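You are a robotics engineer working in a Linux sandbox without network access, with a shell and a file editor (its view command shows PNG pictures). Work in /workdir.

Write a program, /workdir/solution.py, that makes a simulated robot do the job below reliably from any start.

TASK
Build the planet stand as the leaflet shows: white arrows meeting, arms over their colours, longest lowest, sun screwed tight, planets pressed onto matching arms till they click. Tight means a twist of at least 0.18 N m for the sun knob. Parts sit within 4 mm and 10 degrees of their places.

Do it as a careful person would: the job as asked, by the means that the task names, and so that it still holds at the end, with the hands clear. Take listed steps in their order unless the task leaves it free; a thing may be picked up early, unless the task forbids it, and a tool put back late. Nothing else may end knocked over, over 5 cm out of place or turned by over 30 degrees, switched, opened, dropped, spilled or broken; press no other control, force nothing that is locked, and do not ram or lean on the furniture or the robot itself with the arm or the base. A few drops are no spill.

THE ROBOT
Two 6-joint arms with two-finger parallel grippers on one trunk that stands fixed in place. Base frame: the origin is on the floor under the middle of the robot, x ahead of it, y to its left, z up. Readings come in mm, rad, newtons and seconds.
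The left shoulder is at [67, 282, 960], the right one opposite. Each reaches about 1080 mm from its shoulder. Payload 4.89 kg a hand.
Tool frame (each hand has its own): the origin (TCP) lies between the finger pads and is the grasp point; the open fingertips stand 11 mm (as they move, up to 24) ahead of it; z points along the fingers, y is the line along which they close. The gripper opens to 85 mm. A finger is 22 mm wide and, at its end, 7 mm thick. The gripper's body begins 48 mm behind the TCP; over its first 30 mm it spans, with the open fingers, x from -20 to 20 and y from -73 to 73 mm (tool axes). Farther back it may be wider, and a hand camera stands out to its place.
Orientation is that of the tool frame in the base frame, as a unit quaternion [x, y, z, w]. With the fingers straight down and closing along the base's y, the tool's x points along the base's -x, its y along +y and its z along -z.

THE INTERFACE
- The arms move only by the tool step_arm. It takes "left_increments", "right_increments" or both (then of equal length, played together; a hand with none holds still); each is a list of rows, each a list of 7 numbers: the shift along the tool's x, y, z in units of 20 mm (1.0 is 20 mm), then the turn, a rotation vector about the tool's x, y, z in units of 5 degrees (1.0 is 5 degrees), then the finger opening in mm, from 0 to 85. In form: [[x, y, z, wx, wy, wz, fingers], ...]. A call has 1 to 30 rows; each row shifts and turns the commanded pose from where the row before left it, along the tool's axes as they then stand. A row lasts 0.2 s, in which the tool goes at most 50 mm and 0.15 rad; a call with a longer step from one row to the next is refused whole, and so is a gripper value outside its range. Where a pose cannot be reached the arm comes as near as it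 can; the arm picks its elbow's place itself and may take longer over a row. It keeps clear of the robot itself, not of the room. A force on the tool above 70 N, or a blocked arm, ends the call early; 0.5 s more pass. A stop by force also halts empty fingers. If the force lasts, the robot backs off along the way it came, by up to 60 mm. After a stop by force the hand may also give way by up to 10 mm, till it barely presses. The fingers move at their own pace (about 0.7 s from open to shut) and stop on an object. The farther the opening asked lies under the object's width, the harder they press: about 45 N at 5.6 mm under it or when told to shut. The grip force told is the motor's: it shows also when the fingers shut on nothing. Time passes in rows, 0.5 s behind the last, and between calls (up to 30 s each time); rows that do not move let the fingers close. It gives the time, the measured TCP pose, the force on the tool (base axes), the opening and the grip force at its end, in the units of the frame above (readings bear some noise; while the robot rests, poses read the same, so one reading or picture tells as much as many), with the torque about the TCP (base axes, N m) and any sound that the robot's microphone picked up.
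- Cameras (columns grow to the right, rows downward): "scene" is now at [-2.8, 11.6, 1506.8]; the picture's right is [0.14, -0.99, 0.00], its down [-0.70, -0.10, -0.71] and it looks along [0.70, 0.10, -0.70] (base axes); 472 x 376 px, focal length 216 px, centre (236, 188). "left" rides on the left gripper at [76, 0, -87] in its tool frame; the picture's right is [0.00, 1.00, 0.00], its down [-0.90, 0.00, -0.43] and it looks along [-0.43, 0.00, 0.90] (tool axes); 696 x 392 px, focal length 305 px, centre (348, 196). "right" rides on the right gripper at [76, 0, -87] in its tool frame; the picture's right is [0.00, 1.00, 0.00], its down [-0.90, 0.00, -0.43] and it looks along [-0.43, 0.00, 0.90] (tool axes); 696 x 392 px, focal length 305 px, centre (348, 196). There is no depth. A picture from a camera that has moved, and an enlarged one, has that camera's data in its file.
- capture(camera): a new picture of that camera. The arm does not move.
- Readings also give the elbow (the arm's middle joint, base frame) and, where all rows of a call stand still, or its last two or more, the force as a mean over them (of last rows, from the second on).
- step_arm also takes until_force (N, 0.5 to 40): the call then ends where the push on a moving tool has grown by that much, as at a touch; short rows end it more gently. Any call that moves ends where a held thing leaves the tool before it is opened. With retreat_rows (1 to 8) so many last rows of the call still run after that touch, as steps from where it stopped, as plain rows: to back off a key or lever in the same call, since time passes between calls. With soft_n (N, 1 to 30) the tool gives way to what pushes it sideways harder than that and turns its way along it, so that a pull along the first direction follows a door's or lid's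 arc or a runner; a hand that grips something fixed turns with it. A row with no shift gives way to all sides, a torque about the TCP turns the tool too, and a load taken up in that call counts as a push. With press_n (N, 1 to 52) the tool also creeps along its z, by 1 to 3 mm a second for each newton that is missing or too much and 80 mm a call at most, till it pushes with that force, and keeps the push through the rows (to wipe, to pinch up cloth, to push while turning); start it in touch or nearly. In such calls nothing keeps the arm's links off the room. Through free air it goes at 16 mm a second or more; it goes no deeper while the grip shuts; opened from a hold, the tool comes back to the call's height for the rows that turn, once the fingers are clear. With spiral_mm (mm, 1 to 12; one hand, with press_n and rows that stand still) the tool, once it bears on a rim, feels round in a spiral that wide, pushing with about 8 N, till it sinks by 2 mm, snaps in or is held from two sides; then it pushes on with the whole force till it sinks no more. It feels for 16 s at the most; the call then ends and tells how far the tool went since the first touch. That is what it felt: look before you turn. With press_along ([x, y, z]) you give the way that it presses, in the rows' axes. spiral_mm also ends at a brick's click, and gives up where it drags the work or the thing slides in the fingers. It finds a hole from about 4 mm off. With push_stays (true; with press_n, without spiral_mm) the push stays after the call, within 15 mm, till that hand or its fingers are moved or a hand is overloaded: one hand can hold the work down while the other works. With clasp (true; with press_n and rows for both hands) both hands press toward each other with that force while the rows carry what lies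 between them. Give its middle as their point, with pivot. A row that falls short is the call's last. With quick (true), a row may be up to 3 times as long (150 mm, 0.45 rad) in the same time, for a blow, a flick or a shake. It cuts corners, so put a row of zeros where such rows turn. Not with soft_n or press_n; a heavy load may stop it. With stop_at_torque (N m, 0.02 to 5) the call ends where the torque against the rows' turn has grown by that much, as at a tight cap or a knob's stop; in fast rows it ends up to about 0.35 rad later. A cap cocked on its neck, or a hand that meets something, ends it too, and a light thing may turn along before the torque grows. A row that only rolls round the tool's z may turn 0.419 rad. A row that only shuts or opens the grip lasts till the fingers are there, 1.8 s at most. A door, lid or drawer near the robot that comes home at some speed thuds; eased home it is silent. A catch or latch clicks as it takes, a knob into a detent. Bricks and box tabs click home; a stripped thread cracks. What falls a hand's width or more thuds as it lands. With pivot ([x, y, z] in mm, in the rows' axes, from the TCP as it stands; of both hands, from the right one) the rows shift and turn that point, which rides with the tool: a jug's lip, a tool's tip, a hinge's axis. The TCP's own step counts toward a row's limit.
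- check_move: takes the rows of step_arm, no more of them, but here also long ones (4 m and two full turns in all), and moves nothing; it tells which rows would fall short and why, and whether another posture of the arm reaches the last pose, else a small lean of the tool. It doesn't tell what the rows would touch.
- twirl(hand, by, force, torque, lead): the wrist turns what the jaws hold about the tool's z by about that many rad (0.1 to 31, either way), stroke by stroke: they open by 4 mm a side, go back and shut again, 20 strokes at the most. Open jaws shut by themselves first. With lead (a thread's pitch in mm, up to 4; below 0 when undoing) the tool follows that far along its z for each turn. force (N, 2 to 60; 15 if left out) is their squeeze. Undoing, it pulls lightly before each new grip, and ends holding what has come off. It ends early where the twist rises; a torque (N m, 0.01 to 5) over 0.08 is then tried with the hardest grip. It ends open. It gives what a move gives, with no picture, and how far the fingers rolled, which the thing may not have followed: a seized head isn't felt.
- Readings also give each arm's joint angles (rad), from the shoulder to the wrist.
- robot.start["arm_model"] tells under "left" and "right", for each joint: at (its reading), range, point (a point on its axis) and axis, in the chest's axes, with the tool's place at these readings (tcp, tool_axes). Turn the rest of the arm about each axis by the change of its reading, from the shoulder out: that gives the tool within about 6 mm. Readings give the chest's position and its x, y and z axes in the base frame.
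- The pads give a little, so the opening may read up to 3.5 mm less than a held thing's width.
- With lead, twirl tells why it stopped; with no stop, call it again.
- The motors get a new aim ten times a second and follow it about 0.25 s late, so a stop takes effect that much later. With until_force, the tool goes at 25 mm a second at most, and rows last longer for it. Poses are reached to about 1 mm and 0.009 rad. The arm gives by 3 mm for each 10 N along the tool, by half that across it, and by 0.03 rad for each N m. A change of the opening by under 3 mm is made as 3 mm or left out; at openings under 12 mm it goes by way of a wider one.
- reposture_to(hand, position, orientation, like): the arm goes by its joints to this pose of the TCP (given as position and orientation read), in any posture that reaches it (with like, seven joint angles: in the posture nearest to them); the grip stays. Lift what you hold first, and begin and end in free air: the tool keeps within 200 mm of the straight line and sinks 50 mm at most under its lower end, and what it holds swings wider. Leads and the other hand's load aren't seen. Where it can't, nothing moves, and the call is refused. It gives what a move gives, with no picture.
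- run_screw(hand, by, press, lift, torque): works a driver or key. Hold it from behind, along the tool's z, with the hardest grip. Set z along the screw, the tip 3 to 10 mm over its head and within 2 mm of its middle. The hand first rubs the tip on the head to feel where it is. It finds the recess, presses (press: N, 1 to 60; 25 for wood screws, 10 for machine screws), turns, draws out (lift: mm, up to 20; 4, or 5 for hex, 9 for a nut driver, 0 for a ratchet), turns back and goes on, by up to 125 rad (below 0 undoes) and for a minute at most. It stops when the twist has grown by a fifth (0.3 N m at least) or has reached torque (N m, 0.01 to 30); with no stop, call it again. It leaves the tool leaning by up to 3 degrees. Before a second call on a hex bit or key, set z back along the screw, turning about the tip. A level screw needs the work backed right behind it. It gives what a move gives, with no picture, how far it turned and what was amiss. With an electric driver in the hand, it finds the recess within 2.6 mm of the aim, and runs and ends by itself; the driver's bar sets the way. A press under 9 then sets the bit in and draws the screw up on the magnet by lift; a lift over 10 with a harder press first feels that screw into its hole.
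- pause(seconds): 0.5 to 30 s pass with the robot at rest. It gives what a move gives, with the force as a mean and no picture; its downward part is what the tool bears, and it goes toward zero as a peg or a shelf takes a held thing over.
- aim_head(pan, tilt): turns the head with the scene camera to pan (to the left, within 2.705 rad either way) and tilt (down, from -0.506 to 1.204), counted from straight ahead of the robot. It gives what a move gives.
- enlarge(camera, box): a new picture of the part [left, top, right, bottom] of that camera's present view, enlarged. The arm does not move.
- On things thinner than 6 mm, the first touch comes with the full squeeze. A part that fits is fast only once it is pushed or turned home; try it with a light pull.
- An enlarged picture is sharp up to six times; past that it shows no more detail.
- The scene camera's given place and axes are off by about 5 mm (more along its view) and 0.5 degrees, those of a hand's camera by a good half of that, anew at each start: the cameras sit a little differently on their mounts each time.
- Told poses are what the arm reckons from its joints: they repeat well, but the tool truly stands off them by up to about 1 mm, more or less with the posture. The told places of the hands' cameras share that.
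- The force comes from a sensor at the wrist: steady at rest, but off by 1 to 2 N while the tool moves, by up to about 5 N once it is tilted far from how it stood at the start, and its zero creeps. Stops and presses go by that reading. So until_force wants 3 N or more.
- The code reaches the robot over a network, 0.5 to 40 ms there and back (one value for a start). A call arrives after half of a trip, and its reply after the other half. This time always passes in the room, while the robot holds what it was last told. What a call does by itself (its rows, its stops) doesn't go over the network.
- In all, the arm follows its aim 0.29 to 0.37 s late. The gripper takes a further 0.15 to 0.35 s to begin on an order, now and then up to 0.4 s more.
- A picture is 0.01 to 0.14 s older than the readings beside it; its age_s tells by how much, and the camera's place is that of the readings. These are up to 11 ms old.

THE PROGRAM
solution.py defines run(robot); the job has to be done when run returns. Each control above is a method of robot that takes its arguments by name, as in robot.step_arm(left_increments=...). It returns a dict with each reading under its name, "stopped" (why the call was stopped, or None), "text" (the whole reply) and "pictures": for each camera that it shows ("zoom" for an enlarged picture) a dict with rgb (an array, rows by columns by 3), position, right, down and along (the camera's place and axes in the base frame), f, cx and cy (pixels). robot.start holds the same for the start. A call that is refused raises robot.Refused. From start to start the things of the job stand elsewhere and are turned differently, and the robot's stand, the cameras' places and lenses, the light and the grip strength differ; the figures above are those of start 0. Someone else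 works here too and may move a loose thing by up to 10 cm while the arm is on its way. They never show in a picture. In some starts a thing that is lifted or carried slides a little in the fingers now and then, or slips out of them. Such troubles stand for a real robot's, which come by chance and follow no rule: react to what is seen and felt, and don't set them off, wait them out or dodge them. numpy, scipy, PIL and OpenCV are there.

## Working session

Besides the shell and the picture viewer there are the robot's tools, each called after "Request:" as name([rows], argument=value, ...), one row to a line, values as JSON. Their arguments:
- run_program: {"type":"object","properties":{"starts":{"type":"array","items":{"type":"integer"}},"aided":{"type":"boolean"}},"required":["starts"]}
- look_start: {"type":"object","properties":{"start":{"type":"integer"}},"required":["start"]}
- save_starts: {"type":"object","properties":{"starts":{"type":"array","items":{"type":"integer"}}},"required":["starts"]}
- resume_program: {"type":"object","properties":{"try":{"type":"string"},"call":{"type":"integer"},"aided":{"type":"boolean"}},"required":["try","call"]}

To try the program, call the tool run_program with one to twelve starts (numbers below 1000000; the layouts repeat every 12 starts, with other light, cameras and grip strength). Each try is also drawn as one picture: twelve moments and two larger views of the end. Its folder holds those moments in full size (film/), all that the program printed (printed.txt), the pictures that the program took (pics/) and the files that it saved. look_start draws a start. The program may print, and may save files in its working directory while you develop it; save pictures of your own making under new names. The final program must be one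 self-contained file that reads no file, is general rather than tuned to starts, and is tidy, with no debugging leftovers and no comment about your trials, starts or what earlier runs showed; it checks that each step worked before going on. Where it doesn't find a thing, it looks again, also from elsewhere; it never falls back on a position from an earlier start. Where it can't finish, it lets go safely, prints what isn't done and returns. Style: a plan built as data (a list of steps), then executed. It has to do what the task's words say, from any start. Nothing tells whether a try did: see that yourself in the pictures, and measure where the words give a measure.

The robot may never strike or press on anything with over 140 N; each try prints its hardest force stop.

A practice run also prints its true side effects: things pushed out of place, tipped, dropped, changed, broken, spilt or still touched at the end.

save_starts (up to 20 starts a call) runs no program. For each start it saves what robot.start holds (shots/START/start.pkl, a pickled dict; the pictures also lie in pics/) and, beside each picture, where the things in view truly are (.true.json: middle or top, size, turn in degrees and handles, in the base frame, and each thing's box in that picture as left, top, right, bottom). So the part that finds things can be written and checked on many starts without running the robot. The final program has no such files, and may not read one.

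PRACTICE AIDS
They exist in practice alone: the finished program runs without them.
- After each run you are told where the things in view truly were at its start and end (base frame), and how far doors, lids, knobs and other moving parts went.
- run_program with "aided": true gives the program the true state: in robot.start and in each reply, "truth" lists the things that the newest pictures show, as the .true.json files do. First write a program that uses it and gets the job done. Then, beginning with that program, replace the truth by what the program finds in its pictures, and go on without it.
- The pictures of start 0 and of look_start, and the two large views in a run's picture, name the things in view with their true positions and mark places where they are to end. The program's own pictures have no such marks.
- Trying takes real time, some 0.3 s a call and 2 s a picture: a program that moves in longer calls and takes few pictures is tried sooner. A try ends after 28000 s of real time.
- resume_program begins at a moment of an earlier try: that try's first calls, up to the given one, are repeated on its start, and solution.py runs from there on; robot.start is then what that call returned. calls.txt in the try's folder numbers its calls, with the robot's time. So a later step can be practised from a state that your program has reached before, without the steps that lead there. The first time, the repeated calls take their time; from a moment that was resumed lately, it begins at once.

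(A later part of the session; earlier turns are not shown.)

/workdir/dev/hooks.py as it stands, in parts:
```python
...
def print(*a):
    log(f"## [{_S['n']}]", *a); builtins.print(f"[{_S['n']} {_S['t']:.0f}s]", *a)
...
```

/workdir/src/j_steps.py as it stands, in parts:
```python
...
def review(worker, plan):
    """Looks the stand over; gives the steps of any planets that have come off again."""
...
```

Request:
run_program(starts=[84,85,86,87,88,89,90,91,92,93,94,95])

```text
start 84: the program ran to its end; ended at 1469 s after 837 calls; force stops 0; side effects: none; picture: runs/043_start84/film.png
truly, at the start (base frame, mm): zodiac dial middle [861.0, 295.0, 755.0], turned -8.0 degrees; blue planet arm middle [768.0, -118.0, 764.0], turned 91.0 degrees; brass spacer middle [699.0, -225.0, 754.0], turned 130.0 degrees; orange planet arm middle [882.0, -162.0, 764.0], turned -94.0 degrees; brass spacer middle [993.0, -338.0, 745.0], turned 138.0 degrees; red planet arm middle [661.0, 45.0, 764.0], turned 169.0 degrees; green planet arm middle [690.0, 205.0, 764.0], turned 96.0 degrees; brass spacer middle [698.0, -90.0, 754.0], turned 161.0 degrees; grey planet arm middle [938.0, -114.0, 764.0], turned -75.0 degrees; brass spacer middle [773.0, -249.0, 754.0], turned 114.0 degrees; blue planet middle [681.0, 424.0, 765.0], turned -90.0 degrees; orange planet middle [893.0, 531.0, 757.0], turned 67.0 degrees; red planet middle [789.0, 491.0, 761.0], turned -78.0 degrees; green planet middle [862.0, 493.0, 762.0], turned 3.0 degrees; grey planet middle [893.0, 422.0, 760.0], turned -149.0 degrees; sun knob middle [687.0, 335.0, 768.0], turned 95.0 degrees
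truly, at the end (base frame, mm): zodiac dial middle [860.0, 83.0, 779.0], turned -91.0 degrees; blue planet arm middle [861.0, 141.0, 801.0], turned 89.0 degrees; orange planet arm middle [901.0, 59.0, 820.0], turned -31.0 degrees; red planet arm middle [825.0, 64.0, 840.0], turned -151.0 degrees; brass spacer middle [859.0, 84.0, 821.0], turned 46.0 degrees; brass spacer middle [860.0, 83.0, 801.0], turned -19.0 degrees; grey planet arm middle [859.0, 59.0, 880.0], turned -92.0 degrees; blue planet middle [861.0, 205.0, 828.0], turned 153.0 degrees; red planet middle [783.0, 42.0, 864.0], turned 166.0 degrees; sun knob middle [860.0, 84.0, 910.0], turned 63.0 degrees
[250 392s] spacer: the spacer is no longer in the fingers
[304 469s] grey arm: the grey arm has moved
[543 936s] orange planet: the fingers met something at the orange planet
[606 1074s] green planet: the green planet is no longer in the fingers
[651 1159s] green planet: the green planet is no longer in the fingers
[724 1274s] grey planet: the grey planet has not clicked
[837 1469s] The stand is built.

start 85: the program ran to its end; ended at 1259 s after 687 calls; force stops 0; side effects: none; picture: runs/043_start85/film.png
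truly, at the start (base frame, mm): zodiac dial middle [890.0, 280.0, 755.0], turned -65.0 degrees; blue planet arm middle [887.0, -384.0, 764.0], turned -86.0 degrees; brass spacer middle [676.0, -380.0, 754.0], turned -108.0 degrees; orange planet arm middle [792.0, -367.0, 764.0], turned -52.0 degrees; brass spacer middle [880.0, -224.0, 754.0], turned -90.0 degrees; red planet arm middle [825.0, -196.0, 764.0], turned -90.0 degrees; brass spacer middle [729.0, -254.0, 754.0], turned -7.0 degrees; green planet arm middle [685.0, -143.0, 764.0], turned -142.0 degrees; brass spacer middle [935.0, -275.0, 754.0], turned 170.0 degrees; grey planet arm middle [917.0, -112.0, 764.0], turned 18.0 degrees; brass spacer middle [656.0, -266.0, 752.0], turned 69.0 degrees; blue planet middle [712.0, 176.0, 765.0], turned -17.0 degrees; orange planet middle [707.0, 314.0, 765.0], turned -170.0 degrees; red planet middle [683.0, 486.0, 752.0], turned 45.0 degrees; green planet middle [750.0, 490.0, 752.0], turned 91.0 degrees; grey planet middle [838.0, 417.0, 760.0], turned -76.0 degrees
truly, at the end (base frame, mm): zodiac dial middle [860.0, 34.0, 779.0], turned -90.0 degrees; blue planet arm middle [860.0, 91.0, 801.0], turned 90.0 degrees; orange planet arm middle [902.0, 9.0, 820.0], turned -31.0 degrees; red planet arm middle [825.0, 14.0, 840.0], turned -151.0 degrees; green planet arm middle [888.0, 50.0, 860.0], turned 29.0 degrees; grey planet arm middle [860.0, 10.0, 880.0], turned -91.0 degrees; blue planet middle [860.0, 156.0, 828.0], turned 140.0 degrees; red planet middle [784.0, -9.0, 864.0], turned 60.0 degrees; sun knob middle [860.0, 34.0, 910.0], turned 67.0 degrees
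[496 907s] orange planet: the orange planet has moved
[574 1071s] grey planet: the grey planet is no longer in the fingers
[687 1259s] The stand is built.

start 86: the program ran to its end; ended at 1269 s after 736 calls; force stops 0; side effects: none; picture: runs/043_start86/film.png
truly, at the start (base frame, mm): zodiac dial middle [871.0, 211.0, 755.0], turned 171.0 degrees; blue planet arm middle [703.0, -43.0, 764.0], turned 64.0 degrees; brass spacer middle [722.0, -352.0, 754.0], turned -3.0 degrees; orange planet arm middle [882.0, -261.0, 764.0], turned -94.0 degrees; brass spacer middle [914.0, -401.0, 754.0], turned -135.0 degrees; red planet arm middle [793.0, -244.0, 764.0], turned 118.0 degrees; brass spacer middle [668.0, -371.0, 754.0], turned -173.0 degrees; green planet arm middle [672.0, -253.0, 764.0], turned -106.0 degrees; grey planet arm middle [944.0, -230.0, 764.0], turned -92.0 degrees; brass spacer middle [834.0, -345.0, 754.0], turned 155.0 degrees; blue planet middle [731.0, 427.0, 754.0], turned 111.0 degrees; orange planet middle [874.0, 416.0, 757.0], turned 62.0 degrees; red planet middle [730.0, 328.0, 761.0], turned 14.0 degrees; green planet middle [669.0, 294.0, 763.0], turned 106.0 degrees; grey planet middle [703.0, 151.0, 760.0], turned 151.0 degrees; sun knob middle [940.0, 400.0, 766.0], turned 114.0 degrees
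truly, at the end (base frame, mm): zodiac dial middle [860.0, -15.0, 779.0], turned -90.0 degrees; blue planet arm middle [860.0, 42.0, 801.0], turned 90.0 degrees; red planet arm middle [825.0, -35.0, 840.0], turned -151.0 degrees; grey planet arm middle [859.0, -40.0, 880.0], turned -92.0 degrees; blue planet middle [861.0, 106.0, 828.0], turned -160.0 degrees; sun knob middle [860.0, -15.0, 910.0], turned 72.0 degrees
[40 52s] dial: the dial is no longer in the fingers
[217 341s] spacer: the spacer has moved
[337 520s] spacer: the spacer is no longer in the fingers
[736 1268s] The stand is built.

start 87: the program ran to its end; ended at 1469 s after 857 calls; force stops 0; side effects: none; picture: runs/043_start87/film.png
truly, at the start (base frame, mm): zodiac dial middle [911.0, 283.0, 755.0], turned 81.0 degrees; blue planet arm middle [693.0, -126.0, 764.0], turned -163.0 degrees; brass spacer middle [888.0, -357.0, 754.0], turned -113.0 degrees; orange planet arm middle [882.0, -212.0, 764.0], turned -94.0 degrees; brass spacer middle [801.0, -93.0, 754.0], turned -17.0 degrees; red planet arm middle [809.0, -242.0, 764.0], turned 89.0 degrees; brass spacer middle [718.0, -261.0, 754.0], turned -30.0 degrees; green planet arm middle [685.0, 78.0, 764.0], turned 128.0 degrees; brass spacer middle [673.0, -234.0, 754.0], turned 69.0 degrees; grey planet arm middle [932.0, -151.0, 764.0], turned -96.0 degrees; brass spacer middle [654.0, -37.0, 751.0], turned 27.0 degrees; blue planet middle [691.0, 437.0, 765.0], turned 36.0 degrees; orange planet middle [962.0, 441.0, 765.0], turned 25.0 degrees; red planet middle [775.0, 529.0, 752.0], turned -108.0 degrees; green planet middle [600.0, 408.0, 752.0], turned -21.0 degrees; grey planet middle [862.0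, 426.0, 760.0], turned 77.0 degrees
truly, at the end (base frame, mm): zodiac dial middle [860.0, 34.0, 779.0], turned -90.0 degrees; blue planet arm middle [860.0, 91.0, 801.0], turned 89.0 degrees; red planet arm middle [825.0, 14.0, 840.0], turned -150.0 degrees; grey planet arm middle [860.0, 10.0, 880.0], turned -91.0 degrees; blue planet middle [861.0, 156.0, 828.0], turned -178.0 degrees; red planet middle [784.0, -9.0, 864.0], turned 104.0 degrees; sun knob middle [860.0, 34.0, 910.0], turned 46.0 degrees
[76 120s] blue arm: the blue arm is no longer in the fingers
[271 418s] red arm: the red arm is no longer in the fingers
[363 552s] green arm: the green arm is no longer in the fingers
[857 1469s] The stand is built.

start 88: the program ran to its end; ended at 1611 s after 949 calls; force stops 0; side effects: none; picture: runs/043_start88/film.png
truly, at the start (base frame, mm): zodiac dial middle [890.0, 330.0, 755.0], turned -65.0 degrees; blue planet arm middle [689.0, -156.0, 764.0], turned 45.0 degrees; brass spacer middle [946.0, -178.0, 754.0], turned -38.0 degrees; orange planet arm middle [882.0, -162.0, 764.0], turned -94.0 degrees; brass spacer middle [859.0, -268.0, 754.0], turned 58.0 degrees; red planet arm middle [825.0, -146.0, 764.0], turned -90.0 degrees; brass spacer middle [787.0, -297.0, 754.0], turned -93.0 degrees; green planet arm middle [693.0, 115.0, 764.0], turned -72.0 degrees; brass spacer middle [780.0, -87.0, 754.0], turned -90.0 degrees; grey planet arm middle [717.0, -11.0, 764.0], turned 94.0 degrees; brass spacer middle [835.0, -329.0, 754.0], turned -56.0 degrees; blue planet middle [692.0, 497.0, 765.0], turned 76.0 degrees; orange planet middle [924.0, 476.0, 766.0], turned -85.0 degrees; red planet middle [635.0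, 285.0, 752.0], turned -173.0 degrees; green planet middle [631.0, 444.0, 753.0], turned -145.0 degrees; grey planet middle [883.0, 470.0, 764.0], turned -90.0 degrees
truly, at the end (base frame, mm): zodiac dial middle [860.0, 84.0, 779.0], turned -90.0 degrees; blue planet arm middle [860.0, 141.0, 801.0], turned 90.0 degrees; brass spacer middle [860.0, 84.0, 880.0], turned -33.0 degrees; orange planet arm middle [902.0, 59.0, 820.0], turned -31.0 degrees; brass spacer middle [861.0, 84.0, 840.0], turned 112.0 degrees; red planet arm middle [825.0, 64.0, 840.0], turned -151.0 degrees; brass spacer middle [860.0, 84.0, 820.0], turned -109.0 degrees; green planet arm middle [888.0, 100.0, 860.0], turned 29.0 degrees; brass spacer middle [860.0, 84.0, 860.0], turned -17.0 degrees; grey planet arm middle [860.0, 60.0, 880.0], turned -91.0 degrees; brass spacer middle [860.0, 83.0, 801.0], turned -117.0 degrees; blue planet middle [861.0, 206.0, 828.0], turned -122.0 degrees; orange planet middle [949.0, 31.0, 848.0], turned 46.0 degrees; red planet middle [784.0, 41.0, 864.0], turned -130.0 degrees; green planet middle [923.0, 119.0, 885.0], turned -122.0 degrees; grey planet middle [860.0, 28.0, 903.0], turned -74.0 degrees
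[109 158s] spacer: the spacer is no longer in the fingers
[202 297s] spacer: the spacer is no longer in the fingers
[257 380s] red arm: the red arm is no longer in the fingers
[385 587s] grey arm: the grey arm has moved
[409 629s] grey arm: the grey arm is no longer in the fingers
[515 805s] sun: the sun is no longer in the fingers
[696 1174s] orange planet: the orange planet is no longer in the fingers
[841 1450s] blue planet: the blue planet is no longer in the fingers
[926 1562s] orange planet: the orange planet is not to be found
[949 1611s] The stand is built.

start 89: the program ran to its end; ended at 1479 s after 808 calls; force stops 0; side effects: none; picture: runs/043_start89/film.png
truly, at the start (base frame, mm): zodiac dial middle [851.0, 271.0, 755.0], turned -172.0 degrees; blue planet arm middle [766.0, -169.0, 764.0], turned 95.0 degrees; brass spacer middle [863.0, -109.0, 754.0], turned -150.0 degrees; orange planet arm middle [690.0, -203.0, 764.0], turned 62.0 degrees; brass spacer middle [935.0, -275.0, 754.0], turned 81.0 degrees; red planet arm middle [825.0, -196.0, 764.0], turned -90.0 degrees; brass spacer middle [984.0, -340.0, 752.0], turned -101.0 degrees; green planet arm middle [640.0, -325.0, 761.0], turned -157.0 degrees; brass spacer middle [721.0, -292.0, 754.0], turned -104.0 degrees; grey planet arm middle [812.0, -304.0, 764.0], turned 170.0 degrees; brass spacer middle [649.0, -92.0, 750.0], turned -92.0 degrees; blue planet middle [796.0, 401.0, 765.0], turned 179.0 degrees; orange planet middle [846.0, 507.0, 757.0], turned 94.0 degrees; red planet middle [673.0, 299.0, 761.0], turned 7.0 degrees; green planet middle [719.0, 367.0, 763.0], turned 175.0 degrees; grey planet middle [1030.0, 473.0, 751.0], turned -49.0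 degrees
truly, at the end (base frame, mm): zodiac dial middle [860.0, 33.0, 779.0], turned -91.0 degrees; blue planet arm middle [860.0, 91.0, 801.0], turned 90.0 degrees; red planet arm middle [825.0, 14.0, 840.0], turned -152.0 degrees; blue planet middle [861.0, 155.0, 828.0], turned 149.0 degrees; sun knob middle [860.0, 34.0, 910.0], turned 59.0 degrees
[69 110s] blue arm: the blue arm is no longer in the fingers
[343 567s] grey arm: the grey arm is no longer in the fingers
[727 1343s] red planet: the red planet is no longer in the fingers
[808 1479s] The stand is built.

start 90: the program ran to its end; ended at 1262 s after 718 calls; force stops 0; side effects: none; picture: runs/043_start90/film.png
truly, at the start (base frame, mm): zodiac dial middle [886.0, 298.0, 755.0], turned 4.0 degrees; blue planet arm middle [767.0, -167.0, 764.0], turned 99.0 degrees; brass spacer middle [726.0, -48.0, 754.0], turned 40.0 degrees; orange planet arm middle [854.0, -94.0, 764.0], turned -53.0 degrees; brass spacer middle [902.0, -208.0, 754.0], turned -50.0 degrees; red planet arm middle [656.0, 39.0, 764.0], turned -171.0 degrees; brass spacer middle [874.0, -271.0, 754.0], turned -107.0 degrees; green planet arm middle [804.0, -322.0, 764.0], turned -59.0 degrees; brass spacer middle [646.0, -34.0, 745.0], turned 12.0 degrees; grey planet arm middle [944.0, -130.0, 764.0], turned -92.0 degrees; brass spacer middle [703.0, -156.0, 754.0], turned -96.0 degrees; blue planet middle [665.0, 415.0, 765.0], turned 43.0 degrees; red planet middle [685.0, 209.0, 761.0], turned 104.0 degrees; grey planet middle [711.0, 300.0, 760.0], turned 169.0 degrees; sun knob middle [727.0, 483.0, 768.0], turned 177.0 degrees; planet stand board middle [820.0, 85.0, 747.0], turned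 -90.0 degrees
truly, at the end (base frame, mm): zodiac dial middle [860.0, 85.0, 779.0], turned -90.0 degrees; blue planet arm middle [860.0, 142.0, 801.0], turned 90.0 degrees; brass spacer middle [860.0, 85.0, 820.0], turned 84.0 degrees; orange planet arm middle [901.0, 60.0, 820.0], turned -31.0 degrees; red planet arm middle [825.0, 65.0, 840.0], turned -151.0 degrees; green planet arm middle [888.0, 100.0, 860.0], turned 29.0 degrees; brass spacer middle [861.0, 85.0, 840.0], turned -108.0 degrees; grey planet arm middle [859.0, 60.0, 880.0], turned -92.0 degrees; brass spacer middle [860.0, 84.0, 801.0], turned 159.0 degrees; blue planet middle [861.0, 206.0, 828.0], turned -155.0 degrees; red planet middle [783.0, 42.0, 864.0], turned 164.0 degrees; sun knob middle [860.0, 84.0, 910.0], turned 36.0 degrees
[67 106s] blue arm: the blue arm has moved
[353 562s] sun: the sun is no longer in the fingers
[718 1262s] The stand is built.

start 91: the program ran to its end; ended at 1599 s after 858 calls; force stops 0; side effects: none; picture: runs/043_start91/film.png
truly, at the start (base frame, mm): zodiac dial middle [890.0, 380.0, 755.0], turned -65.0 degrees; blue planet arm middle [685.0, -181.0, 764.0], turned -161.0 degrees; brass spacer middle [778.0, -63.0, 754.0], turned 15.0 degrees; orange planet arm middle [882.0, -112.0, 764.0], turned -94.0 degrees; brass spacer middle [850.0, -10.0, 754.0], turned 140.0 degrees; red planet arm middle [825.0, -96.0, 764.0], turned -90.0 degrees; brass spacer middle [714.0, -261.0, 754.0], turned -134.0 degrees; green planet arm middle [688.0, -43.0, 764.0], turned -94.0 degrees; brass spacer middle [659.0, -295.0, 750.0], turned -50.0 degrees; grey planet arm middle [944.0, -80.0, 764.0], turned -92.0 degrees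; brass spacer middle [812.0, -247.0, 754.0], turned -144.0 degrees; blue planet middle [681.0, 211.0, 765.0], turned -44.0 degrees; orange planet middle [735.0, 274.0, 765.0], turned 98.0 degrees; red planet middle [644.0, 289.0, 752.0], turned -140.0 degrees; green planet middle [749.0, 454.0, 763.0], turned -99.0 degrees; grey planet middle [872.0, 543.0, 760.0], turned 56.0 degrees
truly, at the end (base frame, mm): zodiac dial middle [860.0, 134.0, 779.0], turned -90.0 degrees; blue planet arm middle [859.0, 192.0, 801.0], turned 90.0 degrees; brass spacer middle [859.0, 134.0, 860.0], turned 14.0 degrees; orange planet arm middle [901.0, 110.0, 820.0], turned -30.0 degrees; brass spacer middle [860.0, 135.0, 880.0], turned 138.0 degrees; red planet arm middle [824.0, 114.0, 840.0], turned -150.0 degrees; brass spacer middle [860.0, 134.0, 840.0], turned 78.0 degrees; green planet arm middle [887.0, 150.0, 860.0], turned 29.0 degrees; brass spacer middle [859.0, 135.0, 820.0], turned 113.0 degrees; grey planet arm middle [859.0, 110.0, 880.0], turned -91.0 degrees; brass spacer middle [859.0, 134.0, 801.0], turned -114.0 degrees; blue planet middle [860.0, 256.0, 828.0], turned 156.0 degrees; orange planet middle [949.0, 82.0, 848.0], turned -134.0 degrees; red planet middle [783.0, 91.0, 864.0], turned 151.0 degrees; green planet middle [922.0, 169.0, 885.0], turned 108.0 degrees; grey planet middle [858.0, 79.0, 903.0], turned -179.0 degrees
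[738 1314s] orange planet: the orange planet cannot be grasped where it lies
[752 1372s] orange planet: the orange planet has moved
[770 1411s] orange planet: the orange planet cannot be grasped where it lies
[834 1548s] orange planet: the orange planet is not to be found
[858 1599s] The stand is built.

start 92: the program ran to its end; ended at 1498 s after 876 calls; force stops 0; side effects: none; picture: runs/043_start92/film.png
truly, at the start (base frame, mm): zodiac dial middle [959.0, 362.0, 755.0], turned 81.0 degrees; blue planet arm middle [944.0, -315.0, 761.0], turned -113.0 degrees; brass spacer middle [988.0, -99.0, 754.0], turned 169.0 degrees; orange planet arm middle [932.0, -112.0, 764.0], turned -94.0 degrees; brass spacer middle [910.0, -203.0, 754.0], turned -115.0 degrees; red planet arm middle [806.0, -161.0, 764.0], turned -99.0 degrees; brass spacer middle [744.0, -199.0, 754.0], turned -106.0 degrees; green planet arm middle [727.0, -41.0, 764.0], turned -153.0 degrees; brass spacer middle [699.0, -207.0, 750.0], turned 163.0 degrees; grey planet arm middle [705.0, 133.0, 764.0], turned 156.0 degrees; orange planet middle [827.0, 450.0, 766.0], turned 125.0 degrees; red planet middle [663.0, 332.0, 752.0], turned -20.0 degrees; green planet middle [752.0, 328.0, 763.0], turned -103.0 degrees; grey planet middle [955.0, 525.0, 760.0], turned 35.0 degrees; sun knob middle [806.0, 279.0, 768.0], turned -86.0 degrees
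truly, at the end (base frame, mm): zodiac dial middle [910.0, 134.0, 779.0], turned -90.0 degrees; blue planet arm middle [911.0, 191.0, 801.0], turned 90.0 degrees; orange planet arm middle [952.0, 109.0, 820.0], turned -31.0 degrees; red planet arm middle [875.0, 114.0, 840.0], turned -151.0 degrees; brass spacer middle [910.0, 133.0, 801.0], turned 74.0 degrees; blue planet middle [911.0, 256.0, 828.0], turned -159.0 degrees; red planet middle [834.0, 91.0, 864.0], turned 108.0 degrees; sun knob middle [910.0, 134.0, 910.0], turned 61.0 degrees
[41 50s] dial: the dial is no longer in the fingers
[141 228s] spacer: the spacer is no longer in the fingers
[186 307s] spacer: the spacer is no longer in the fingers
[322 552s] spacer: the spacer is no longer in the fingers
[458 763s] grey arm: the grey arm is no longer in the fingers
[793 1376s] red planet: the red planet is no longer in the fingers
[876 1498s] The stand is built.

start 93: the program ran to its end; ended at 1387 s after 775 calls; force stops 0; side effects: none; picture: runs/043_start93/film.png
truly, at the start (base frame, mm): zodiac dial middle [865.0, 216.0, 755.0], turned -175.0 degrees; blue planet arm middle [768.0, -271.0, 764.0], turned -87.0 degrees; brass spacer middle [861.0, -399.0, 754.0], turned -21.0 degrees; orange planet arm middle [882.0, -262.0, 764.0], turned -94.0 degrees; brass spacer middle [717.0, -110.0, 754.0], turned -49.0 degrees; red planet arm middle [825.0, -246.0, 764.0], turned -90.0 degrees; brass spacer middle [661.0, -263.0, 754.0], turned 42.0 degrees; green planet arm middle [684.0, 34.0, 764.0], turned 118.0 degrees; brass spacer middle [686.0, -198.0, 754.0], turned 166.0 degrees; grey planet arm middle [945.0, -416.0, 764.0], turned 101.0 degrees; brass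 spacer middle [727.0, -394.0, 754.0], turned -176.0 degrees; blue planet middle [741.0, 323.0, 765.0], turned -176.0 degrees; orange planet middle [842.0, 370.0, 765.0], turned 105.0 degrees; red planet middle [722.0, 131.0, 761.0], turned 91.0 degrees; green planet middle [997.0, 394.0, 752.0], turned 51.0 degrees; grey planet middle [708.0, 193.0, 760.0], turned 73.0 degrees
truly, at the end (base frame, mm): zodiac dial middle [861.0, -16.0, 779.0], turned -89.0 degrees; blue planet arm middle [861.0, 41.0, 801.0], turned 90.0 degrees; red planet arm middle [826.0, -36.0, 840.0], turned -151.0 degrees; green planet arm middle [889.0, 0.0, 860.0], turned 29.0 degrees; grey planet arm middle [860.0, -40.0, 880.0], turned -91.0 degrees; blue planet middle [861.0, 106.0, 828.0], turned -61.0 degrees; red planet middle [784.0, -59.0, 864.0], turned 152.0 degrees; sun knob middle [861.0, -16.0, 910.0], turned 7.0 degrees
[184 289s] red arm: the red arm is no longer in the fingers
[263 407s] green arm: the green arm is no longer in the fingers
[401 637s] sun: the sun is no longer in the fingers
[775 1387s] The stand is built.

start 94: the program ran to its end; ended at 1380 s after 826 calls; force stops 0; side effects: none; picture: runs/043_start94/film.png
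truly, at the start (base frame, mm): zodiac dial middle [928.0, 218.0, 755.0], turned -113.0 degrees; blue planet arm middle [818.0, -271.0, 764.0], turned -87.0 degrees; brass spacer middle [776.0, -139.0, 754.0], turned 150.0 degrees; orange planet arm middle [932.0, -262.0, 764.0], turned -94.0 degrees; brass spacer middle [934.0, -375.0, 754.0], turned -159.0 degrees; red planet arm middle [826.0, -432.0, 764.0], turned -129.0 degrees; brass spacer middle [997.0, -416.0, 754.0], turned -99.0 degrees; green planet arm middle [693.0, -271.0, 761.0], turned -142.0 degrees; brass spacer middle [914.0, -428.0, 754.0], turned 178.0 degrees; grey planet arm middle [747.0, -73.0, 764.0], turned -36.0 degrees; brass spacer middle [705.0, -387.0, 752.0], turned -165.0 degrees; blue planet middle [962.0, 421.0, 755.0], turned 139.0 degrees; orange planet middle [852.0, 426.0, 756.0], turned 64.0 degrees; red planet middle [737.0, 225.0, 761.0], turned -91.0 degrees; green planet middle [772.0, 381.0, 763.0], turned 77.0 degrees; grey planet middle [788.0, 261.0, 760.0], turned -128.0 degrees
truly, at the end (base frame, mm): zodiac dial middle [910.0, -16.0, 779.0], turned -90.0 degrees; blue planet arm middle [911.0, 42.0, 801.0], turned 89.0 degrees; red planet arm middle [875.0, -35.0, 840.0], turned -151.0 degrees; grey planet arm middle [910.0, -40.0, 880.0], turned -92.0 degrees; brass spacer middle [910.0, -16.0, 801.0], turned 95.0 degrees; blue planet middle [912.0, 106.0, 828.0], turned 120.0 degrees; sun knob middle [910.0, -16.0, 910.0], turned 62.0 degrees
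[137 211s] spacer: the spacer has moved
[196 286s] red arm: the red arm is no longer in the fingers
[695 1165s] grey planet: the grey planet is no longer in the fingers
[826 1380s] The stand is built.

start 95: the program ran to its end; ended at 2129 s after 1073 calls; force stops 0; side effects: none; picture: runs/043_start95/film.png
truly, at the start (base frame, mm): zodiac dial middle [876.0, 399.0, 755.0], turned -8.0 degrees; blue planet arm middle [683.0, 112.0, 764.0], turned 136.0 degrees; brass spacer middle [896.0, -228.0, 754.0], turned -80.0 degrees; orange planet arm middle [882.0, -112.0, 764.0], turned -94.0 degrees; brass spacer middle [890.0, -296.0, 750.0], turned -31.0 degrees; red planet arm middle [784.0, -211.0, 764.0], turned 10.0 degrees; brass spacer middle [662.0, -179.0, 754.0], turned 98.0 degrees; green planet arm middle [894.0, -1.0, 764.0], turned 5.0 degrees; brass spacer middle [761.0, -74.0, 754.0], turned 0.0 degrees; grey planet arm middle [695.0, -79.0, 764.0], turned 145.0 degrees; brass spacer middle [668.0, -291.0, 751.0], turned -177.0 degrees; blue planet middle [733.0, 285.0, 765.0], turned -31.0 degrees; orange planet middle [832.0, 579.0, 755.0], turned 126.0 degrees; red planet middle [748.0, 511.0, 761.0], turned -49.0 degrees; green planet middle [927.0, 642.0, 753.0], turned -82.0 degrees; grey planet middle [883.0, 520.0, 764.0], turned -90.0 degrees
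truly, at the end (base frame, mm): zodiac dial middle [863.0, 131.0, 779.0], turned -92.0 degrees; blue planet arm middle [865.0, 188.0, 801.0], turned 87.0 degrees; brass spacer middle [863.0, 131.0, 840.0], turned 41.0 degrees; orange planet arm middle [903.0, 105.0, 820.0], turned -33.0 degrees; brass spacer middle [862.0, 131.0, 860.0], turned 114.0 degrees; red planet arm middle [827.0, 113.0, 840.0], turned -152.0 degrees; brass spacer middle [862.0, 131.0, 821.0], turned 140.0 degrees; green planet arm middle [891.0, 146.0, 860.0], turned 27.0 degrees; brass spacer middle [863.0, 131.0, 880.0], turned 13.0 degrees; grey planet arm middle [861.0, 107.0, 880.0], turned -93.0 degrees; brass spacer middle [863.0, 130.0, 801.0], turned -14.0 degrees; blue planet middle [868.0, 253.0, 828.0], turned -176.0 degrees; orange planet middle [950.0, 75.0, 849.0], turned -121.0 degrees; red planet middle [785.0, 91.0, 864.0], turned 148.0 degrees; green planet middle [926.0, 164.0, 885.0], turned 134.0 degrees; sun knob middle [863.0, 131.0, 910.0], turned 6.0 degrees
[233 345s] spacer: the spacer is no longer in the fingers
[758 1310s] orange planet: the orange planet has moved
[761 1316s] orange planet: no free way for the arm
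[777 1352s] orange planet: the orange planet cannot be grasped where it lies
[794 1390s] orange planet: the orange planet cannot be grasped where it lies
[851 1520s] orange planet: the orange planet cannot be grasped where it lies
[908 1663s] orange planet: the orange planet cannot be grasped where it lies
[926 1734s] orange planet: the orange planet has moved
[942 1778s] orange planet: the orange planet cannot be grasped where it lies
[1004 1940s] orange planet: the orange planet cannot be grasped where it lies
[1070 2090s] orange planet: the orange planet cannot be grasped where it lies
[1073 2129s] Not done: orange planet
```

```bash
cd /workdir && for s in 84 85 86 87 88 89 90 91 92 93 94 95; do echo "== $s"; grep -E "leant on|was blocked|ROLLED|review|TEST DROP" runs/043_start$s/log.txt | cut -c1-200; done
```

```text
== 84
   ROLLED grey planet 0.5 0.61 [18.17 38.76 -3.85]
   review orange planet 34 0.29 False
   review green planet 123 0.99 False
   review grey planet 115 1.0 False
   review red planet 118 0.92 False
   review blue planet 134 0.93 False
== 85
   TEST DROP at row 10
   ROLLED grey planet 0.54 0.85 [-12.95   5.31 -10.99]
   review orange planet 63 0.35 False
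   review green planet 123 0.98 False
   review grey planet 115 1.0 False
   review red planet 118 0.97 False
   review blue planet 134 0.89 False
== 86
   TEST DROP at row 5
   TEST DROP at row 4
   review orange planet 89 0.48 False
   review green planet 123 0.99 False
   review grey planet 115 1.0 False
   review red planet 118 0.97 False
   review blue planet 134 0.92 False
== 87
   TEST DROP at row 13
   TEST DROP at row 4
   TEST DROP at row 12
   review orange planet 60 0.32 False
   review green planet 123 1.0 False
   review grey planet 115 1.0 False
   review red planet 118 0.96 False
   review blue planet 134 0.93 False
== 88
   TEST DROP at row 10
   TEST DROP at row 5
   TEST DROP at row 6
   review orange planet 46 0.02 True
   review green planet 123 1.0 False
   review grey planet 115 1.0 False
   review red planet 118 0.99 False
   review blue planet 134 0.95 False
== 89
   TEST DROP at row 4
   TEST DROP at row 0
   TEST DROP at row 9
   review orange planet 63 0.41 False
   review green planet 123 1.0 False
   review grey planet 115 1.0 False
   review red planet 118 0.97 False
   review blue planet 134 0.94 False
== 90
   TEST DROP at row 8
   review orange planet 39 0.28 False
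   review green planet 123 1.0 False
   review grey planet 115 1.0 False
   review red planet 118 0.96 False
   review blue planet 134 0.97 False
== 91
   review orange planet 43 0.09 True
   review green planet 123 0.99 False
   review grey planet 115 1.0 False
   review red planet 118 0.94 False
   review blue planet 134 0.9 False
== 92
   TEST DROP at row 6
   TEST DROP at row 15
   TEST DROP at row 13
   ROLLED red planet 0.7 0.78 [-5.24  0.9  -0.98]
   review orange planet 17 0.0 False
   review green planet 123 0.99 False
   review grey planet 115 1.0 False
   review red planet 118 0.97 False
   review blue planet 134 0.98 False
== 93
   TEST DROP at row 14
   review orange planet 89 0.52 False
   review green planet 123 1.0 False
   review grey planet 115 1.0 False
   review red planet 118 0.98 False
   review blue planet 134 0.96 False
== 94
   TEST DROP at row 2
   TEST DROP at row 1
   ROLLED grey planet 0.41 0.7 [ 5.4  -2.69  1.72]
   review orange planet 67 0.55 False
   review green planet 123 1.0 False
   review grey planet 115 1.0 False
   review red planet 118 0.92 False
   review blue planet 134 0.95 False
== 95
   review orange planet 49 0.02 True
   review green planet 123 1.0 False
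   review grey planet 115 1.0 False
   review red planet 118 0.92 False
   review blue planet 134 0.92 False
```

```bash
cd /workdir && cat src/j_steps.py
```

```text
# --------------------------------------------------------------------------
# Putting parts in place
# --------------------------------------------------------------------------

GIVE = np.array([0.15, 0.15, 0.35])
CLICK_FORCES = (14, 19, 24, 30)
SNUG_TWIST, TIGHT_TWIST, TWIST_NOISE = 0.12, 0.2, 0.07
FIRM_STROKES = (30.0, 14.0, 22.0)
POST_SPREADS = ((1.2, 1.2, 0.5, 0, 0, 0), (2, 2, 2, 0, 0, 0))
ARM_SPREADS = ((0.8, 0.8, 1, 0, 1, 2.5), (1.5, 1.5, 2, 0, 1.5, 3.5))


def above(hand, goal):
    """How far the held part is above its goal."""
    return hand.load.place[2] - goal.place[2]


def tool_for(hand, goal):
    """The tool's pose with which the held part would be at its goal."""
    load = hand.load
    axes = goal.pose[:3, :3] if goal.keyed else turn(swing(load.pose[:3, 2], goal.pose[:3, 2])) @ load.pose[:3, :3]
    return frame(goal.place, axes) @ inverse(hand.held.pose)


def ease(hand):
    """Gives way to what pushes the hand."""
    hand.shift(GIVE * (hand.feel() - hand.zero))


def line_up(worker, hand, goal, holder_name):
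    """Brings the held part over the post or peg that is to take it; returns the goal as measured from there."""
    bench = worker.bench
    holder = next(body for body in bench.stand() if body.name == holder_name)
    pose = placing_pose(hand, goal, bench.obstacles())
    if pose is None:
        raise Trouble(f"the {goal.name} cannot be put in place as it is held")
    tip = goal.place + (goal.way - goal.depth) * UP
    screens, views = [part for part in bench.built if part is not holder], []
    for stop in sighting_poses(hand, raised(pose, goal.way + HOVER), tip, bench.obstacles(), screens):
        worker.travel(hand, stop)
        views.append(hand.look(tip - 4 * UP, 44))
        views[-1].blockers.append(hand.load)
    spreads = POST_SPREADS if holder_name == "post" else ARM_SPREADS
    seen, share = fit_widening(holder, views, spreads, screens)
    if share < FAIR_FIT:
        raise Trouble(f"the {holder.name} is not where it should be")
    shift = carry(seen.pose @ inverse(holder.pose), tip) - tip
    goal = goal.at(shifted(goal.pose, shift))
    worker.travel(hand, raised(shifted(pose, shift), goal.way + HOVER))
    worker.check_hold(hand)
    if placing_pose(hand, goal, bench.obstacles()) is None:
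        raise Trouble(f"the {goal.name} has slid in the fingers")
    hand.settle(raised(tool_for(hand, goal), goal.way + 4), 0.4)
    return goal


def levelled(hand, goal):
    """The tool's pose that sets a tipped part straight, a little toward its raised side, where it is caught."""
    load = hand.load
    aside = -unit(load.pose[:3, 2] * (1, 1, 0)) * min(tilt_of(load.pose) / 6, 0.8)
    return tool_for(hand, goal.at(frame(load.place + aside, goal.pose[:3, :3])))


def slide_to(worker, hand, goal, height):
    """Moves a part along its post to a height above its goal; where it binds, eases and levels it."""
    way = np.sign(height - above(hand, goal) + 1e-6) if height else -1
    for _ in range(8):
        hand.shift((height - above(hand, goal) + 3 * way) * UP, 5, until_force=6)
        hand.check_grip()
        if way * (height - above(hand, goal)) < 3 + SLACK:
            return
        ease(hand)
        worker.check_hold(hand)
        pose = levelled(hand, goal)
        if arm_fits(hand, raised(pose, min(height - above(hand, goal), 0)), worker.bench.obstacles()):
            hand.move(pose)
        elif way < 0:
            break
    raise Trouble(f"the {goal.name} binds")


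def slide_on(worker, hand, goal):
    """Takes a ring down the post till it bears on what is below."""
    hand.zero = hand.feel()
    slide_to(worker, hand, goal, 0)
    if above(hand, goal) < -6:
        raise Trouble(f"the {goal.name} has gone down past its place")
    worker.let_go(hand, goal.way + 25)


def lower_knob(hand, goal):
    """Lowers a knob till it bears inside its bore, feeling round for the bore if the tip misses it."""
    hand.zero = hand.feel()
    hand.shift(-(above(hand, goal) + 2) * UP, 2, until_force=4)
    hand.press(5)
    if above(hand, goal) > goal.way - 3.2:
        hand.press(6, 3, spiral_mm=5)
    hand.check_grip()


def is_fast(hand):
    """Tries the held part with a light pull."""
    start = hand.pose[2, 3]
    hand.shift(6.5 * UP, 2)
    hand.check_grip()
    if hand.pose[2, 3] > start + 1.5:
        return False
    hand.shift(-4 * UP)
    return True


def click(hand, goal):
    """Presses a planet onto its peg, harder and harder till it clicks."""
    hand.heard = ""
    lower_knob(hand, goal)
    start = hand.pose
    for force in CLICK_FORCES:
        on_peg = -5 < above(hand, goal) < goal.way - 2 and np.linalg.norm((hand.pose - start)[:2, 3]) < 3.5
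        if on_peg and "snap" not in hand.heard:
            hand.press(force, 6)
    ease(hand)
    if "snap" not in hand.heard:
        raise Trouble(f"the {goal.name} has not clicked")


def press_on(worker, hand, goal):
    """Clicks a planet into place, unless it is fast there already."""
    if above(hand, goal) > goal.way or not is_fast(hand):
        click(hand, goal)
    worker.let_go(hand)


def go_round(hand, pose, axis, first, last):
    """Takes the tool round an upright axis from one angle to another, both counted from the pose."""
    angles = np.linspace(first, last, int(abs(last - first) / 8) + 2)
    hand.follow([turned(pose, angle * UP, axis) for angle in angles[1:]])


def catch_thread(hand, goal, obstacles):
    """Sets the sun on the post and turns it till the thread holds it."""
    go_round(hand, hand.pose, goal.place, 0, free_turn(hand, goal, 1, obstacles))
    hand.settle(raised(tool_for(hand, goal), goal.way + 3), 0.4)
    lower_knob(hand, goal)
    go_round(hand, hand.pose, hand.load.place, 0, -free_turn(hand, goal, -1, obstacles))
    if not is_fast(hand):
        raise Trouble("the thread has not caught the sun")


def stroke(hand, end, sun, angle, squeeze):
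    """Goes back with open fingers and turns the sun clockwise by the angle; returns the twist that it then took."""
    go_round(hand, end, sun.place, 0, angle)
    hand.settle(turned(end, angle * UP, sun.place), 1.0)
    if hand.squeeze > IDLE_SQUEEZE:
        raise Trouble("the sun has moved")
    hand.grip(max(sun.width - squeeze, SHUT))
    if not hand.pinches(sun):
        raise Trouble("the sun is not between the fingers")
    go_round(hand, end, sun.place, angle, 0)
    twist = hand.twist(sun.place)
    hand.grip(sun.opening)
    return twist - hand.twist(sun.place)


def is_tight(twists):
    """Whether the last firm stroke and another took enough twist beyond doubt, or many did so on the whole."""
    sure = [twist > TIGHT_TWIST + TWIST_NOISE for twist in twists]
    return sum(sure) > 1 and sure[-1] or len(twists) > 8 and min(np.mean(twists), twists[-1]) > TIGHT_TWIST


def screw_on(worker, hand, goal):
    """Runs the sun down in long, light strokes and tightens it in short, firm ones, which the hand's give limits."""
    bench = worker.bench
    obstacles = bench.obstacles()
    snug = above(hand, goal) < goal.way and is_fast(hand)
    if not snug:
        catch_thread(hand, goal, obstacles)
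    sun = goal.at(level(worker.let_go(hand).place))
    bench.perched = [sun]
    sweep, end = widest_sweep(hand, sun, obstacles)
    if sweep < max(FIRM_STROKES):
        raise Trouble("no room to turn the sun")
    sun = worker.close_in(hand, sun, inverse(sun.pose) @ end)
    end, height, twists = hand.pose, sun.place[2] - goal.place[2], []
    while not is_tight(twists):
        if height < -4:
            raise Trouble("the sun does not get tight")
        angle = FIRM_STROKES[len(twists) % len(FIRM_STROKES)] if snug else sweep
        twist = stroke(hand, end, sun, angle, 4 + 2 * len(twists))
        twists = twists + [twist] if snug else []
        snug = twist > SNUG_TWIST * (1 - snug / 2) or height < -1.5
        drop = THREAD_PITCH * angle / 360
        end, height = raised(end, -drop if height > 0 else 0), height - drop
    hand.shift(40 * UP)
    bench.perched = []


# --------------------------------------------------------------------------
# The plan
# --------------------------------------------------------------------------

ATTEMPTS = 10
FARTHEST_FIRST = ("orange", "green", "grey", "red", "blue")


@dataclass
class Step:
    """A part, posed in the base's frame, what takes it, and how it is put there."""
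    part: Part
    holder: str
    put: Callable


def make_plan():
    def placed(part, place, way, yaw=0.0):
        return replace(part, pose=level(place, yaw), way=way)

    def ring(part, underside, yaw=0.0):
        return Step(placed(part, (underside + part.depth) * UP, POST_HEIGHT - underside, yaw), "post", slide_on)

    plan, planets = [ring(make_dial(), 0)], {}
    for index, colour in enumerate(sorted(ARM_LENGTHS, key=ARM_LENGTHS.get, reverse=True)):
        arm = ring(make_arm(colour), 13 + 20 * index, SECTORS[colour])
        plan += [arm, ring(make_spacer(), 23 + 20 * index)]
        planet = make_planet(colour)
        place = carry(arm.part.pose, (ARM_LENGTHS[colour], 0, BOSS_TOP + planet.depth))
        planets[colour] = Step(placed(planet, place, PEG_TOP - BOSS_TOP), arm.part.name, press_on)
    sun = make_sun()
    plan.append(Step(placed(sun, (HEX_HEIGHT + sun.depth) * UP, POST_HEIGHT - HEX_HEIGHT), "post", screw_on))
    return plan + [planets[colour] for colour in FARTHEST_FIRST]


def get_clear(worker, hand, goal):
    """Lifts the hand out of the work, and lays down what it still holds."""
    hand.rest(3)
    with suppress(Trouble):
        hand.check_grip()
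    on_axis = hand.held is not None and np.linalg.norm(hand.load.place[:2] - goal.place[:2]) < 12
    if on_axis and above(hand, goal) < goal.way + 8:
        try:
            slide_to(worker, hand, goal, goal.way + HOVER)
        except Trouble:
            hand.held = None
    if hand.held is None and hand.squeeze > IDLE_SQUEEZE:
        hand.grip(min(hand.width + FINGER_PLAY, WIDE_OPEN))
    hand.shift(np.clip(worker.bench.floor + 230 - hand.pose[2, 3], 0, 160 if on_axis else 50) * UP, until_force=12)
    if hand.held is not None:
        with suppress(Trouble):
            worker.check_hold(hand)
    if hand.held is not None:
        worker.set_down(hand, goal)


def recover(worker, goal):
    """After a trouble: leaves the busy hand empty and clear of the work."""
    hand = worker.busy
    if hand is None:
        return
    for _ in range(3):
        with suppress(Trouble):
            get_clear(worker, hand, goal)
            return
    worker.put_back(hand)


def take_stock(worker, step):
    """Before a new attempt: measures the base again and looks for a lost part, first on its post or peg."""
    bench = worker.bench
    worker.measure_base()
    if any(part.name == step.part.name for part in worker.missing()):
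        worker.inspect(step.part.at(bench.base.pose @ step.part.pose))
        if not bench.perched:
            worker.survey()


def carry_out(worker, step):
    """Tries a step till it is done; tells whether it is."""
    bench = worker.bench
    bench.perched, worker.failed_grips = [], []
    for attempt in range(ATTEMPTS):
        try:
            if attempt:
                take_stock(worker, step)
            goal = step.part.at(bench.base.pose @ step.part.pose)
            if bench.perched:
                step.put(worker, worker.take_perched(goal), goal)
            else:
                hand = worker.fetch(goal)
                step.put(worker, hand, line_up(worker, hand, goal, step.holder))
            bench.built.append(goal)
            worker.wanted.remove(step.part)
            return True
        except Trouble as trouble:
            print(f"{step.part.name}: {trouble}")
        recover(worker, step.part.at(bench.base.pose @ step.part.pose))
    return False


def is_gone(planet, colours, stand):
    """Whether a view that would show the planet at its place does not."""
    ball = planet.solids[0]
    points = carry(planet.pose, 0.5 * ball.skin)
    points = points[~hidden(points, colours.view.eye, [body for body in stand if body is not planet])]
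    return len(points) > 20 and colours.share(ball.colour, points) < 0.25


def review(worker, plan):
    """Looks the stand over; gives the steps of any planets that have come off again."""
    bench = worker.bench
    colours, undone = Colours(worker.overview(), tray=bench.tray), []
    for step, built in product(plan, list(bench.built)):
        if step.put is press_on and built.name == step.part.name and is_gone(built, colours, bench.stand()):
            bench.built.remove(built)
            worker.wanted.append(step.part)
            undone.append(step)
    return undone


def run(robot):
    plan = make_plan()
    worker = Worker(robot, [step.part for step in plan])
    try:
        worker.get_ready()
        for step in plan:
            if not carry_out(worker, step) and step.holder == "post":
                break
        for step in review(worker, plan):
            carry_out(worker, step)
        worker.park()
    except Trouble as trouble:
        print(trouble)
    print("Not done: " + ", ".join(part.name for part in worker.wanted) if worker.wanted else "The stand is built.")
```

```bash
cd /workdir && python3 -c "
from PIL import Image
ims=[Image.open(f'runs/043_start{s}/review.jpg') for s in (88,91,95,93)]
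print(ims[0].size)
"; ls runs/043_start88 | head -30; cat dev/hooks.py
```

```text
(1416, 752)
calls.txt
film
film.png
fits
ft.txt
log.txt
pics
printed.txt
review.jpg
round132.pkl
round163.pkl
round194.pkl
round222.pkl
round245.pkl
round278.pkl
round28.pkl
round304.pkl
round327.pkl
round356.pkl
round380.pkl
round395.pkl
round398.pkl
round401.pkl
round429.pkl
round446.pkl
round481.pkl
round505.pkl
round534.pkl
round54.pkl
round688.pkl


# ===== development hooks =====
import pickle, io, base64, time as _time, traceback, builtins, os, sys
np.set_printoptions(precision=2, suppress=True, linewidth=200)
_LOG = open("log.txt", "w") if not globals().get("OFFLINE") else sys.stdout
_S = {"n": 0, "fit": 0, "t": 0}
def log(*a):
    _LOG.write(" ".join(map(str, a)) + "\n"); _LOG.flush()
def print(*a):
    log(f"## [{_S['n']}]", *a); builtins.print(f"[{_S['n']} {_S['t']:.0f}s]", *a)
class _Robot:
    def __init__(s, r): s._r = r; s.start = r.start; s.Refused = r.Refused
    def __getattr__(s, name):
        f = getattr(s._r, name)
        def call(**k):
            if name == "step_arm" and CONFIG.get("drops"):
                names = [fr.name for fr in traceback.extract_stack()]; rng = _S.setdefault("rng", np.random.default_rng(int(abs(sum(s.start["right_position"])) * 10) + CONFIG.get("seed", 0)))
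                if "pick_up" in names: _S["fresh"] = True
                elif "travel" in names and _S.pop("fresh", False):
                    rows = k.get("left_increments") or k.get("right_increments")
                    if rows[0][6] == 0 and len(rows) > 6 and rng.random() < CONFIG["drops"]:
                        i = rng.integers(0, min(len(rows) - 5, 16)); del rows[i + 7:]; log("   TEST DROP at row", i)
                        for row in rows[i:i + 5]: row[6] = _S["w"] + 14
                        rows += [[0] * 7] * 3; _S["cut"] = True
            r = f(**k)
            if _S.pop("cut", False): r["stopped"] = r["stopped"] or "test drop"
            _S["n"] += 1; _S["t"] = r.get("time_s", _S["t"])
            if name in ("capture", "enlarge", "aim_head"): return r
            if not globals().get("OFFLINE"):
                with open("ft.txt", "a") as g:
                    for q in ("left", "right"): g.write(" ".join(map(str, [_S["n"], r["time_s"], int(q == "right"), *r[q + "_position"], *r[q + "_orientation"], *r[q + "_contact_force"], *r[q + "_ft_torque"], r[q + "_width"]])) + "\n")
            h = k.get("hand") or ("left" if "left_increments" in k else "right")
            rows = k.get(h + "_increments", []); _S["w"] = r[h + "_width"]
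            known = ("stopped", "text", "time_s", "pictures", "truth", "chest position", "chest axes", "head pan, tilt")
            extra = {a: b for a, b in r.items() if a not in known and not a.startswith(("left", "right", "stopped"))}
            who = "<".join(fr.name for fr in traceback.extract_stack()[-2:-7:-1] if fr.name not in ("send", "follow", "move", "carry_out", "run", "<module>", "wrapped_"))
            log(f"{_S['n']} {r['time_s']:.0f}s {h[0]} {who} n={len(rows)}", {a: b for a, b in k.items() if "increments" not in a and a != "press_along"} or "", *r[h + "_position"], "F", *r[h + "_contact_force"], "T", *r[h + "_ft_torque"], "w", r[h + "_width"], r[h + "_grasp_force"], (r["stopped"] or "").replace("the force on the tool changed by as much as was asked", "FORCE")[:70].split(";")[0], extra or "")
            return r
        return call
def _over(view, bodies, others=()):
    im = np.ascontiguousarray(view.rgb[:, :, ::-1].astype(np.uint8))
    for b in bodies:
        for q in visible_edges(b, view, others)[1]: cv2.circle(im, tuple(np.round(q * 16).astype(int)), 8, (0, 255, 0), -1, cv2.LINE_AA, 4)
    return im
class _P(pickle.Pickler):
    def persistent_id(s, o):
        if isinstance(o, _Robot): return "ROBOT"
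        if isinstance(o, type) and globals().get(o.__name__) is o and o.__name__ not in ("Rotation",): return o.__name__
    def reducer_override(s, o):
        if isinstance(o, View): return _view, ({k: (v.astype(np.uint8) if k == "rgb" else v) for k, v in vars(o).items() if k != "tones"},)
        return NotImplemented
_view = dict
def _dump(o, f):
    with open(f, "wb") as g: _P(g).dump(o)
def _load(data, robot=None):
    u = pickle.Unpickler(io.BytesIO(data)); u.persistent_load = lambda n: robot if n == "ROBOT" else globals()[n]
    return u.load()
def _shown(fn):
    def wrapped_(body, views, *a, **k):
        depth = _S.get("depth", 0); _S["depth"] = depth + 1
        try: res = fn(body, views, *a, **k)
        finally: _S["depth"] = depth
        if depth == 0 and not globals().get("OFFLINE"):
            b, q = res; _S["fit"] += 1; who = traceback.extract_stack()[-2].name
            log(f"   fit{_S['fit']} {who} {b.name} q={q:.2f} at", b.place, "d", b.place - body.place, "rot", turn_between(body.pose, b.pose), f"tilt {tilt_of(b.pose):.1f} yaw {bearing(b.pose[:3, 0]):.1f}")
            os.makedirs("fits", exist_ok=True); others = a[-1] if a and isinstance(a[-1], list) else ()
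            cv2.imwrite(f"fits/{_S['fit']:03d}_{who}_{b.name.replace(' ', '_')}.jpg", _over(views[0] if isinstance(views, list) else views, [b], others))
            if b.name != "tray": _dump((fn.__name__, body, views, a, res), f"fits/{_S['fit']:03d}.pkl")
        return res
    return wrapped_
fit, fit_lying, fit_stand, fit_widening = _shown(fit), _shown(fit_lying), _shown(fit_stand), _shown(fit_widening)
_choose = choose_grasp
def choose_grasp(part, offers, obstacles, *a, **k):
    t = _time.process_time(); r = _choose(part, offers, obstacles, *a, **k)
    log("   grasp", part.name, round(r[0], 2), r[1] and r[1].side, r[2] and tuple(map(int, r[2].style)), f"{_time.process_time() - t:.1f}s"); return r
_spot = Bench.spot_parts
def _spot_parts(s, view, parts, *a):
    r = _spot(s, view, parts, *a)
    if not parts: return r
    log("   spotted", len(r), "of", len(parts), "missing", [p.name for p in parts if sum(q.name == p.name for q in r) < sum(q.name == p.name for q in parts)])
    if not globals().get("OFFLINE"):
        cv2.imwrite(f"survey{_S['n']}.jpg", _over(view, [*r, s.base, s.tray, *[b for b in s.room if b.name != 'wall']])); _dump((s, view, parts), f"survey{_S['n']}.pkl")
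    return r
Bench.spot_parts = _spot_parts
_round = Bench.look_round
def _look_round(s, view, part):
    if not globals().get("OFFLINE"): _dump((s, view, part), f"round{_S['n']}.pkl")
    return _round(s, view, part)
Bench.look_round = _look_round
_gone = is_gone
def is_gone(planet, colours, stand):
    p = carry(planet.pose, 0.5 * planet.solids[0].skin); p = p[~hidden(p, colours.view.eye, [b for b in stand if b is not planet])]
    r = _gone(planet, colours, stand); log("   review", planet.name, len(p), len(p) and round(float(colours.share(planet.solids[0].colour, p)), 2), r)
    cv2.imwrite("review.jpg", colours.view.rgb[:, :, ::-1].astype(np.uint8)); return r
_rolled = fit_rolled
def fit_rolled(part, share, view, others):
    _S["depth"] = 1
    try: r = _rolled(part, share, view, others)
    finally: _S["depth"] = 0
    if r[0] is not part: log("   ROLLED", part.name, round(share, 2), round(r[1], 2), swing(part.pose[:3, 2], r[0].pose[:3, 2]))
    return r
_stroke = stroke
def stroke(*a):
    r = _stroke(*a); log(f"   stroke {a[3]:.0f} sq {a[4]} twist {r:.2f}"); return r
_slide = slide_to
def slide_to(worker, hand, goal, height):
    _slide(worker, hand, goal, height); log("   slid", goal.name, hand.load.place - goal.place)
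_carry_out, _run, _plan = carry_out, run, make_plan
def carry_out(worker, step):
    k = [i for i, s in enumerate(_S["plan"]) if s is step][0]
    log(f"==== step {k} {step.part.name} call {_S['n']} time {_S['t']}"); _dump((worker, _S["n"], [s.part for s in _S["plan"]]), f"state{k}.pkl")
    if CONFIG.get("steps") is not None and k not in CONFIG["steps"]: return True
    return _carry_out(worker, step)
_ready = Worker.get_ready
def _get_ready(s):
    _ready(s); log("   base", s.bench.base.place, round(bearing(s.bench.base.pose[:3, 0]), 1), "tray", s.bench.tray.place, [b.name for b in s.bench.room])
Worker.get_ready = _get_ready
def make_plan():
    _S["plan"] = _plan(); return _S["plan"]
def run(robot):
    robot = _Robot(robot)
    try:
        if "cases" in CONFIG:
            CONFIG["state"], CONFIG["from"] = CONFIG["cases"][min(CONFIG["cases"], key=lambda t: abs(t - robot.start["time_s"]))]
        if "state" in CONFIG:
            worker, _S["n"], parts = _load(base64.b64decode(CONFIG["state"]), robot); plan = make_plan()
            worker.wanted = [s.part for s, p in zip(plan, parts) if p in worker.wanted]
            new = {s.part.name: s.part for s in plan}
            worker.bench.loose = [new[p.name].at(p.pose) for p in worker.bench.loose]
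            worker.bench.built = [replace(new[p.name], pose=p.pose, way=p.way) for p in worker.bench.built]
            worker.bench.base = make_base().at(worker.bench.base.pose)
            robot.start = {**robot.start, "arm_model": pickle.loads(base64.b64decode(CONFIG["model"])), "chest position": [0, 0, 960]}; fresh = Worker(robot, [])
            for o, f in ((worker, fresh), (worker.bench, fresh.bench), *zip(worker.hands, fresh.hands)):
                for a, b in vars(f).items(): vars(o).setdefault(a, b)
            if "cases" in CONFIG:
                for h in worker.hands: h.reply, h.held = robot.start, None; h.opening = round(h.width)
                worker.busy = max(worker.hands, key=lambda h: h.pose[0, 3]); worker.bench.loose = []
                carry_out(worker, plan[CONFIG["from"]]); worker.park(); raise SystemExit
            if "script" in CONFIG: exec(CONFIG["script"], dict(globals(), worker=worker, plan=plan, robot=robot)); return
            for step in plan[CONFIG["from"]:]:
                if not carry_out(worker, step): break
            worker.park()
        else: _run(robot)
    except SystemExit: pass
    except Exception: log(traceback.format_exc()); print('CRASH', traceback.format_exc()[-100:])
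    log("==== end", _S["n"], _S["t"])
```

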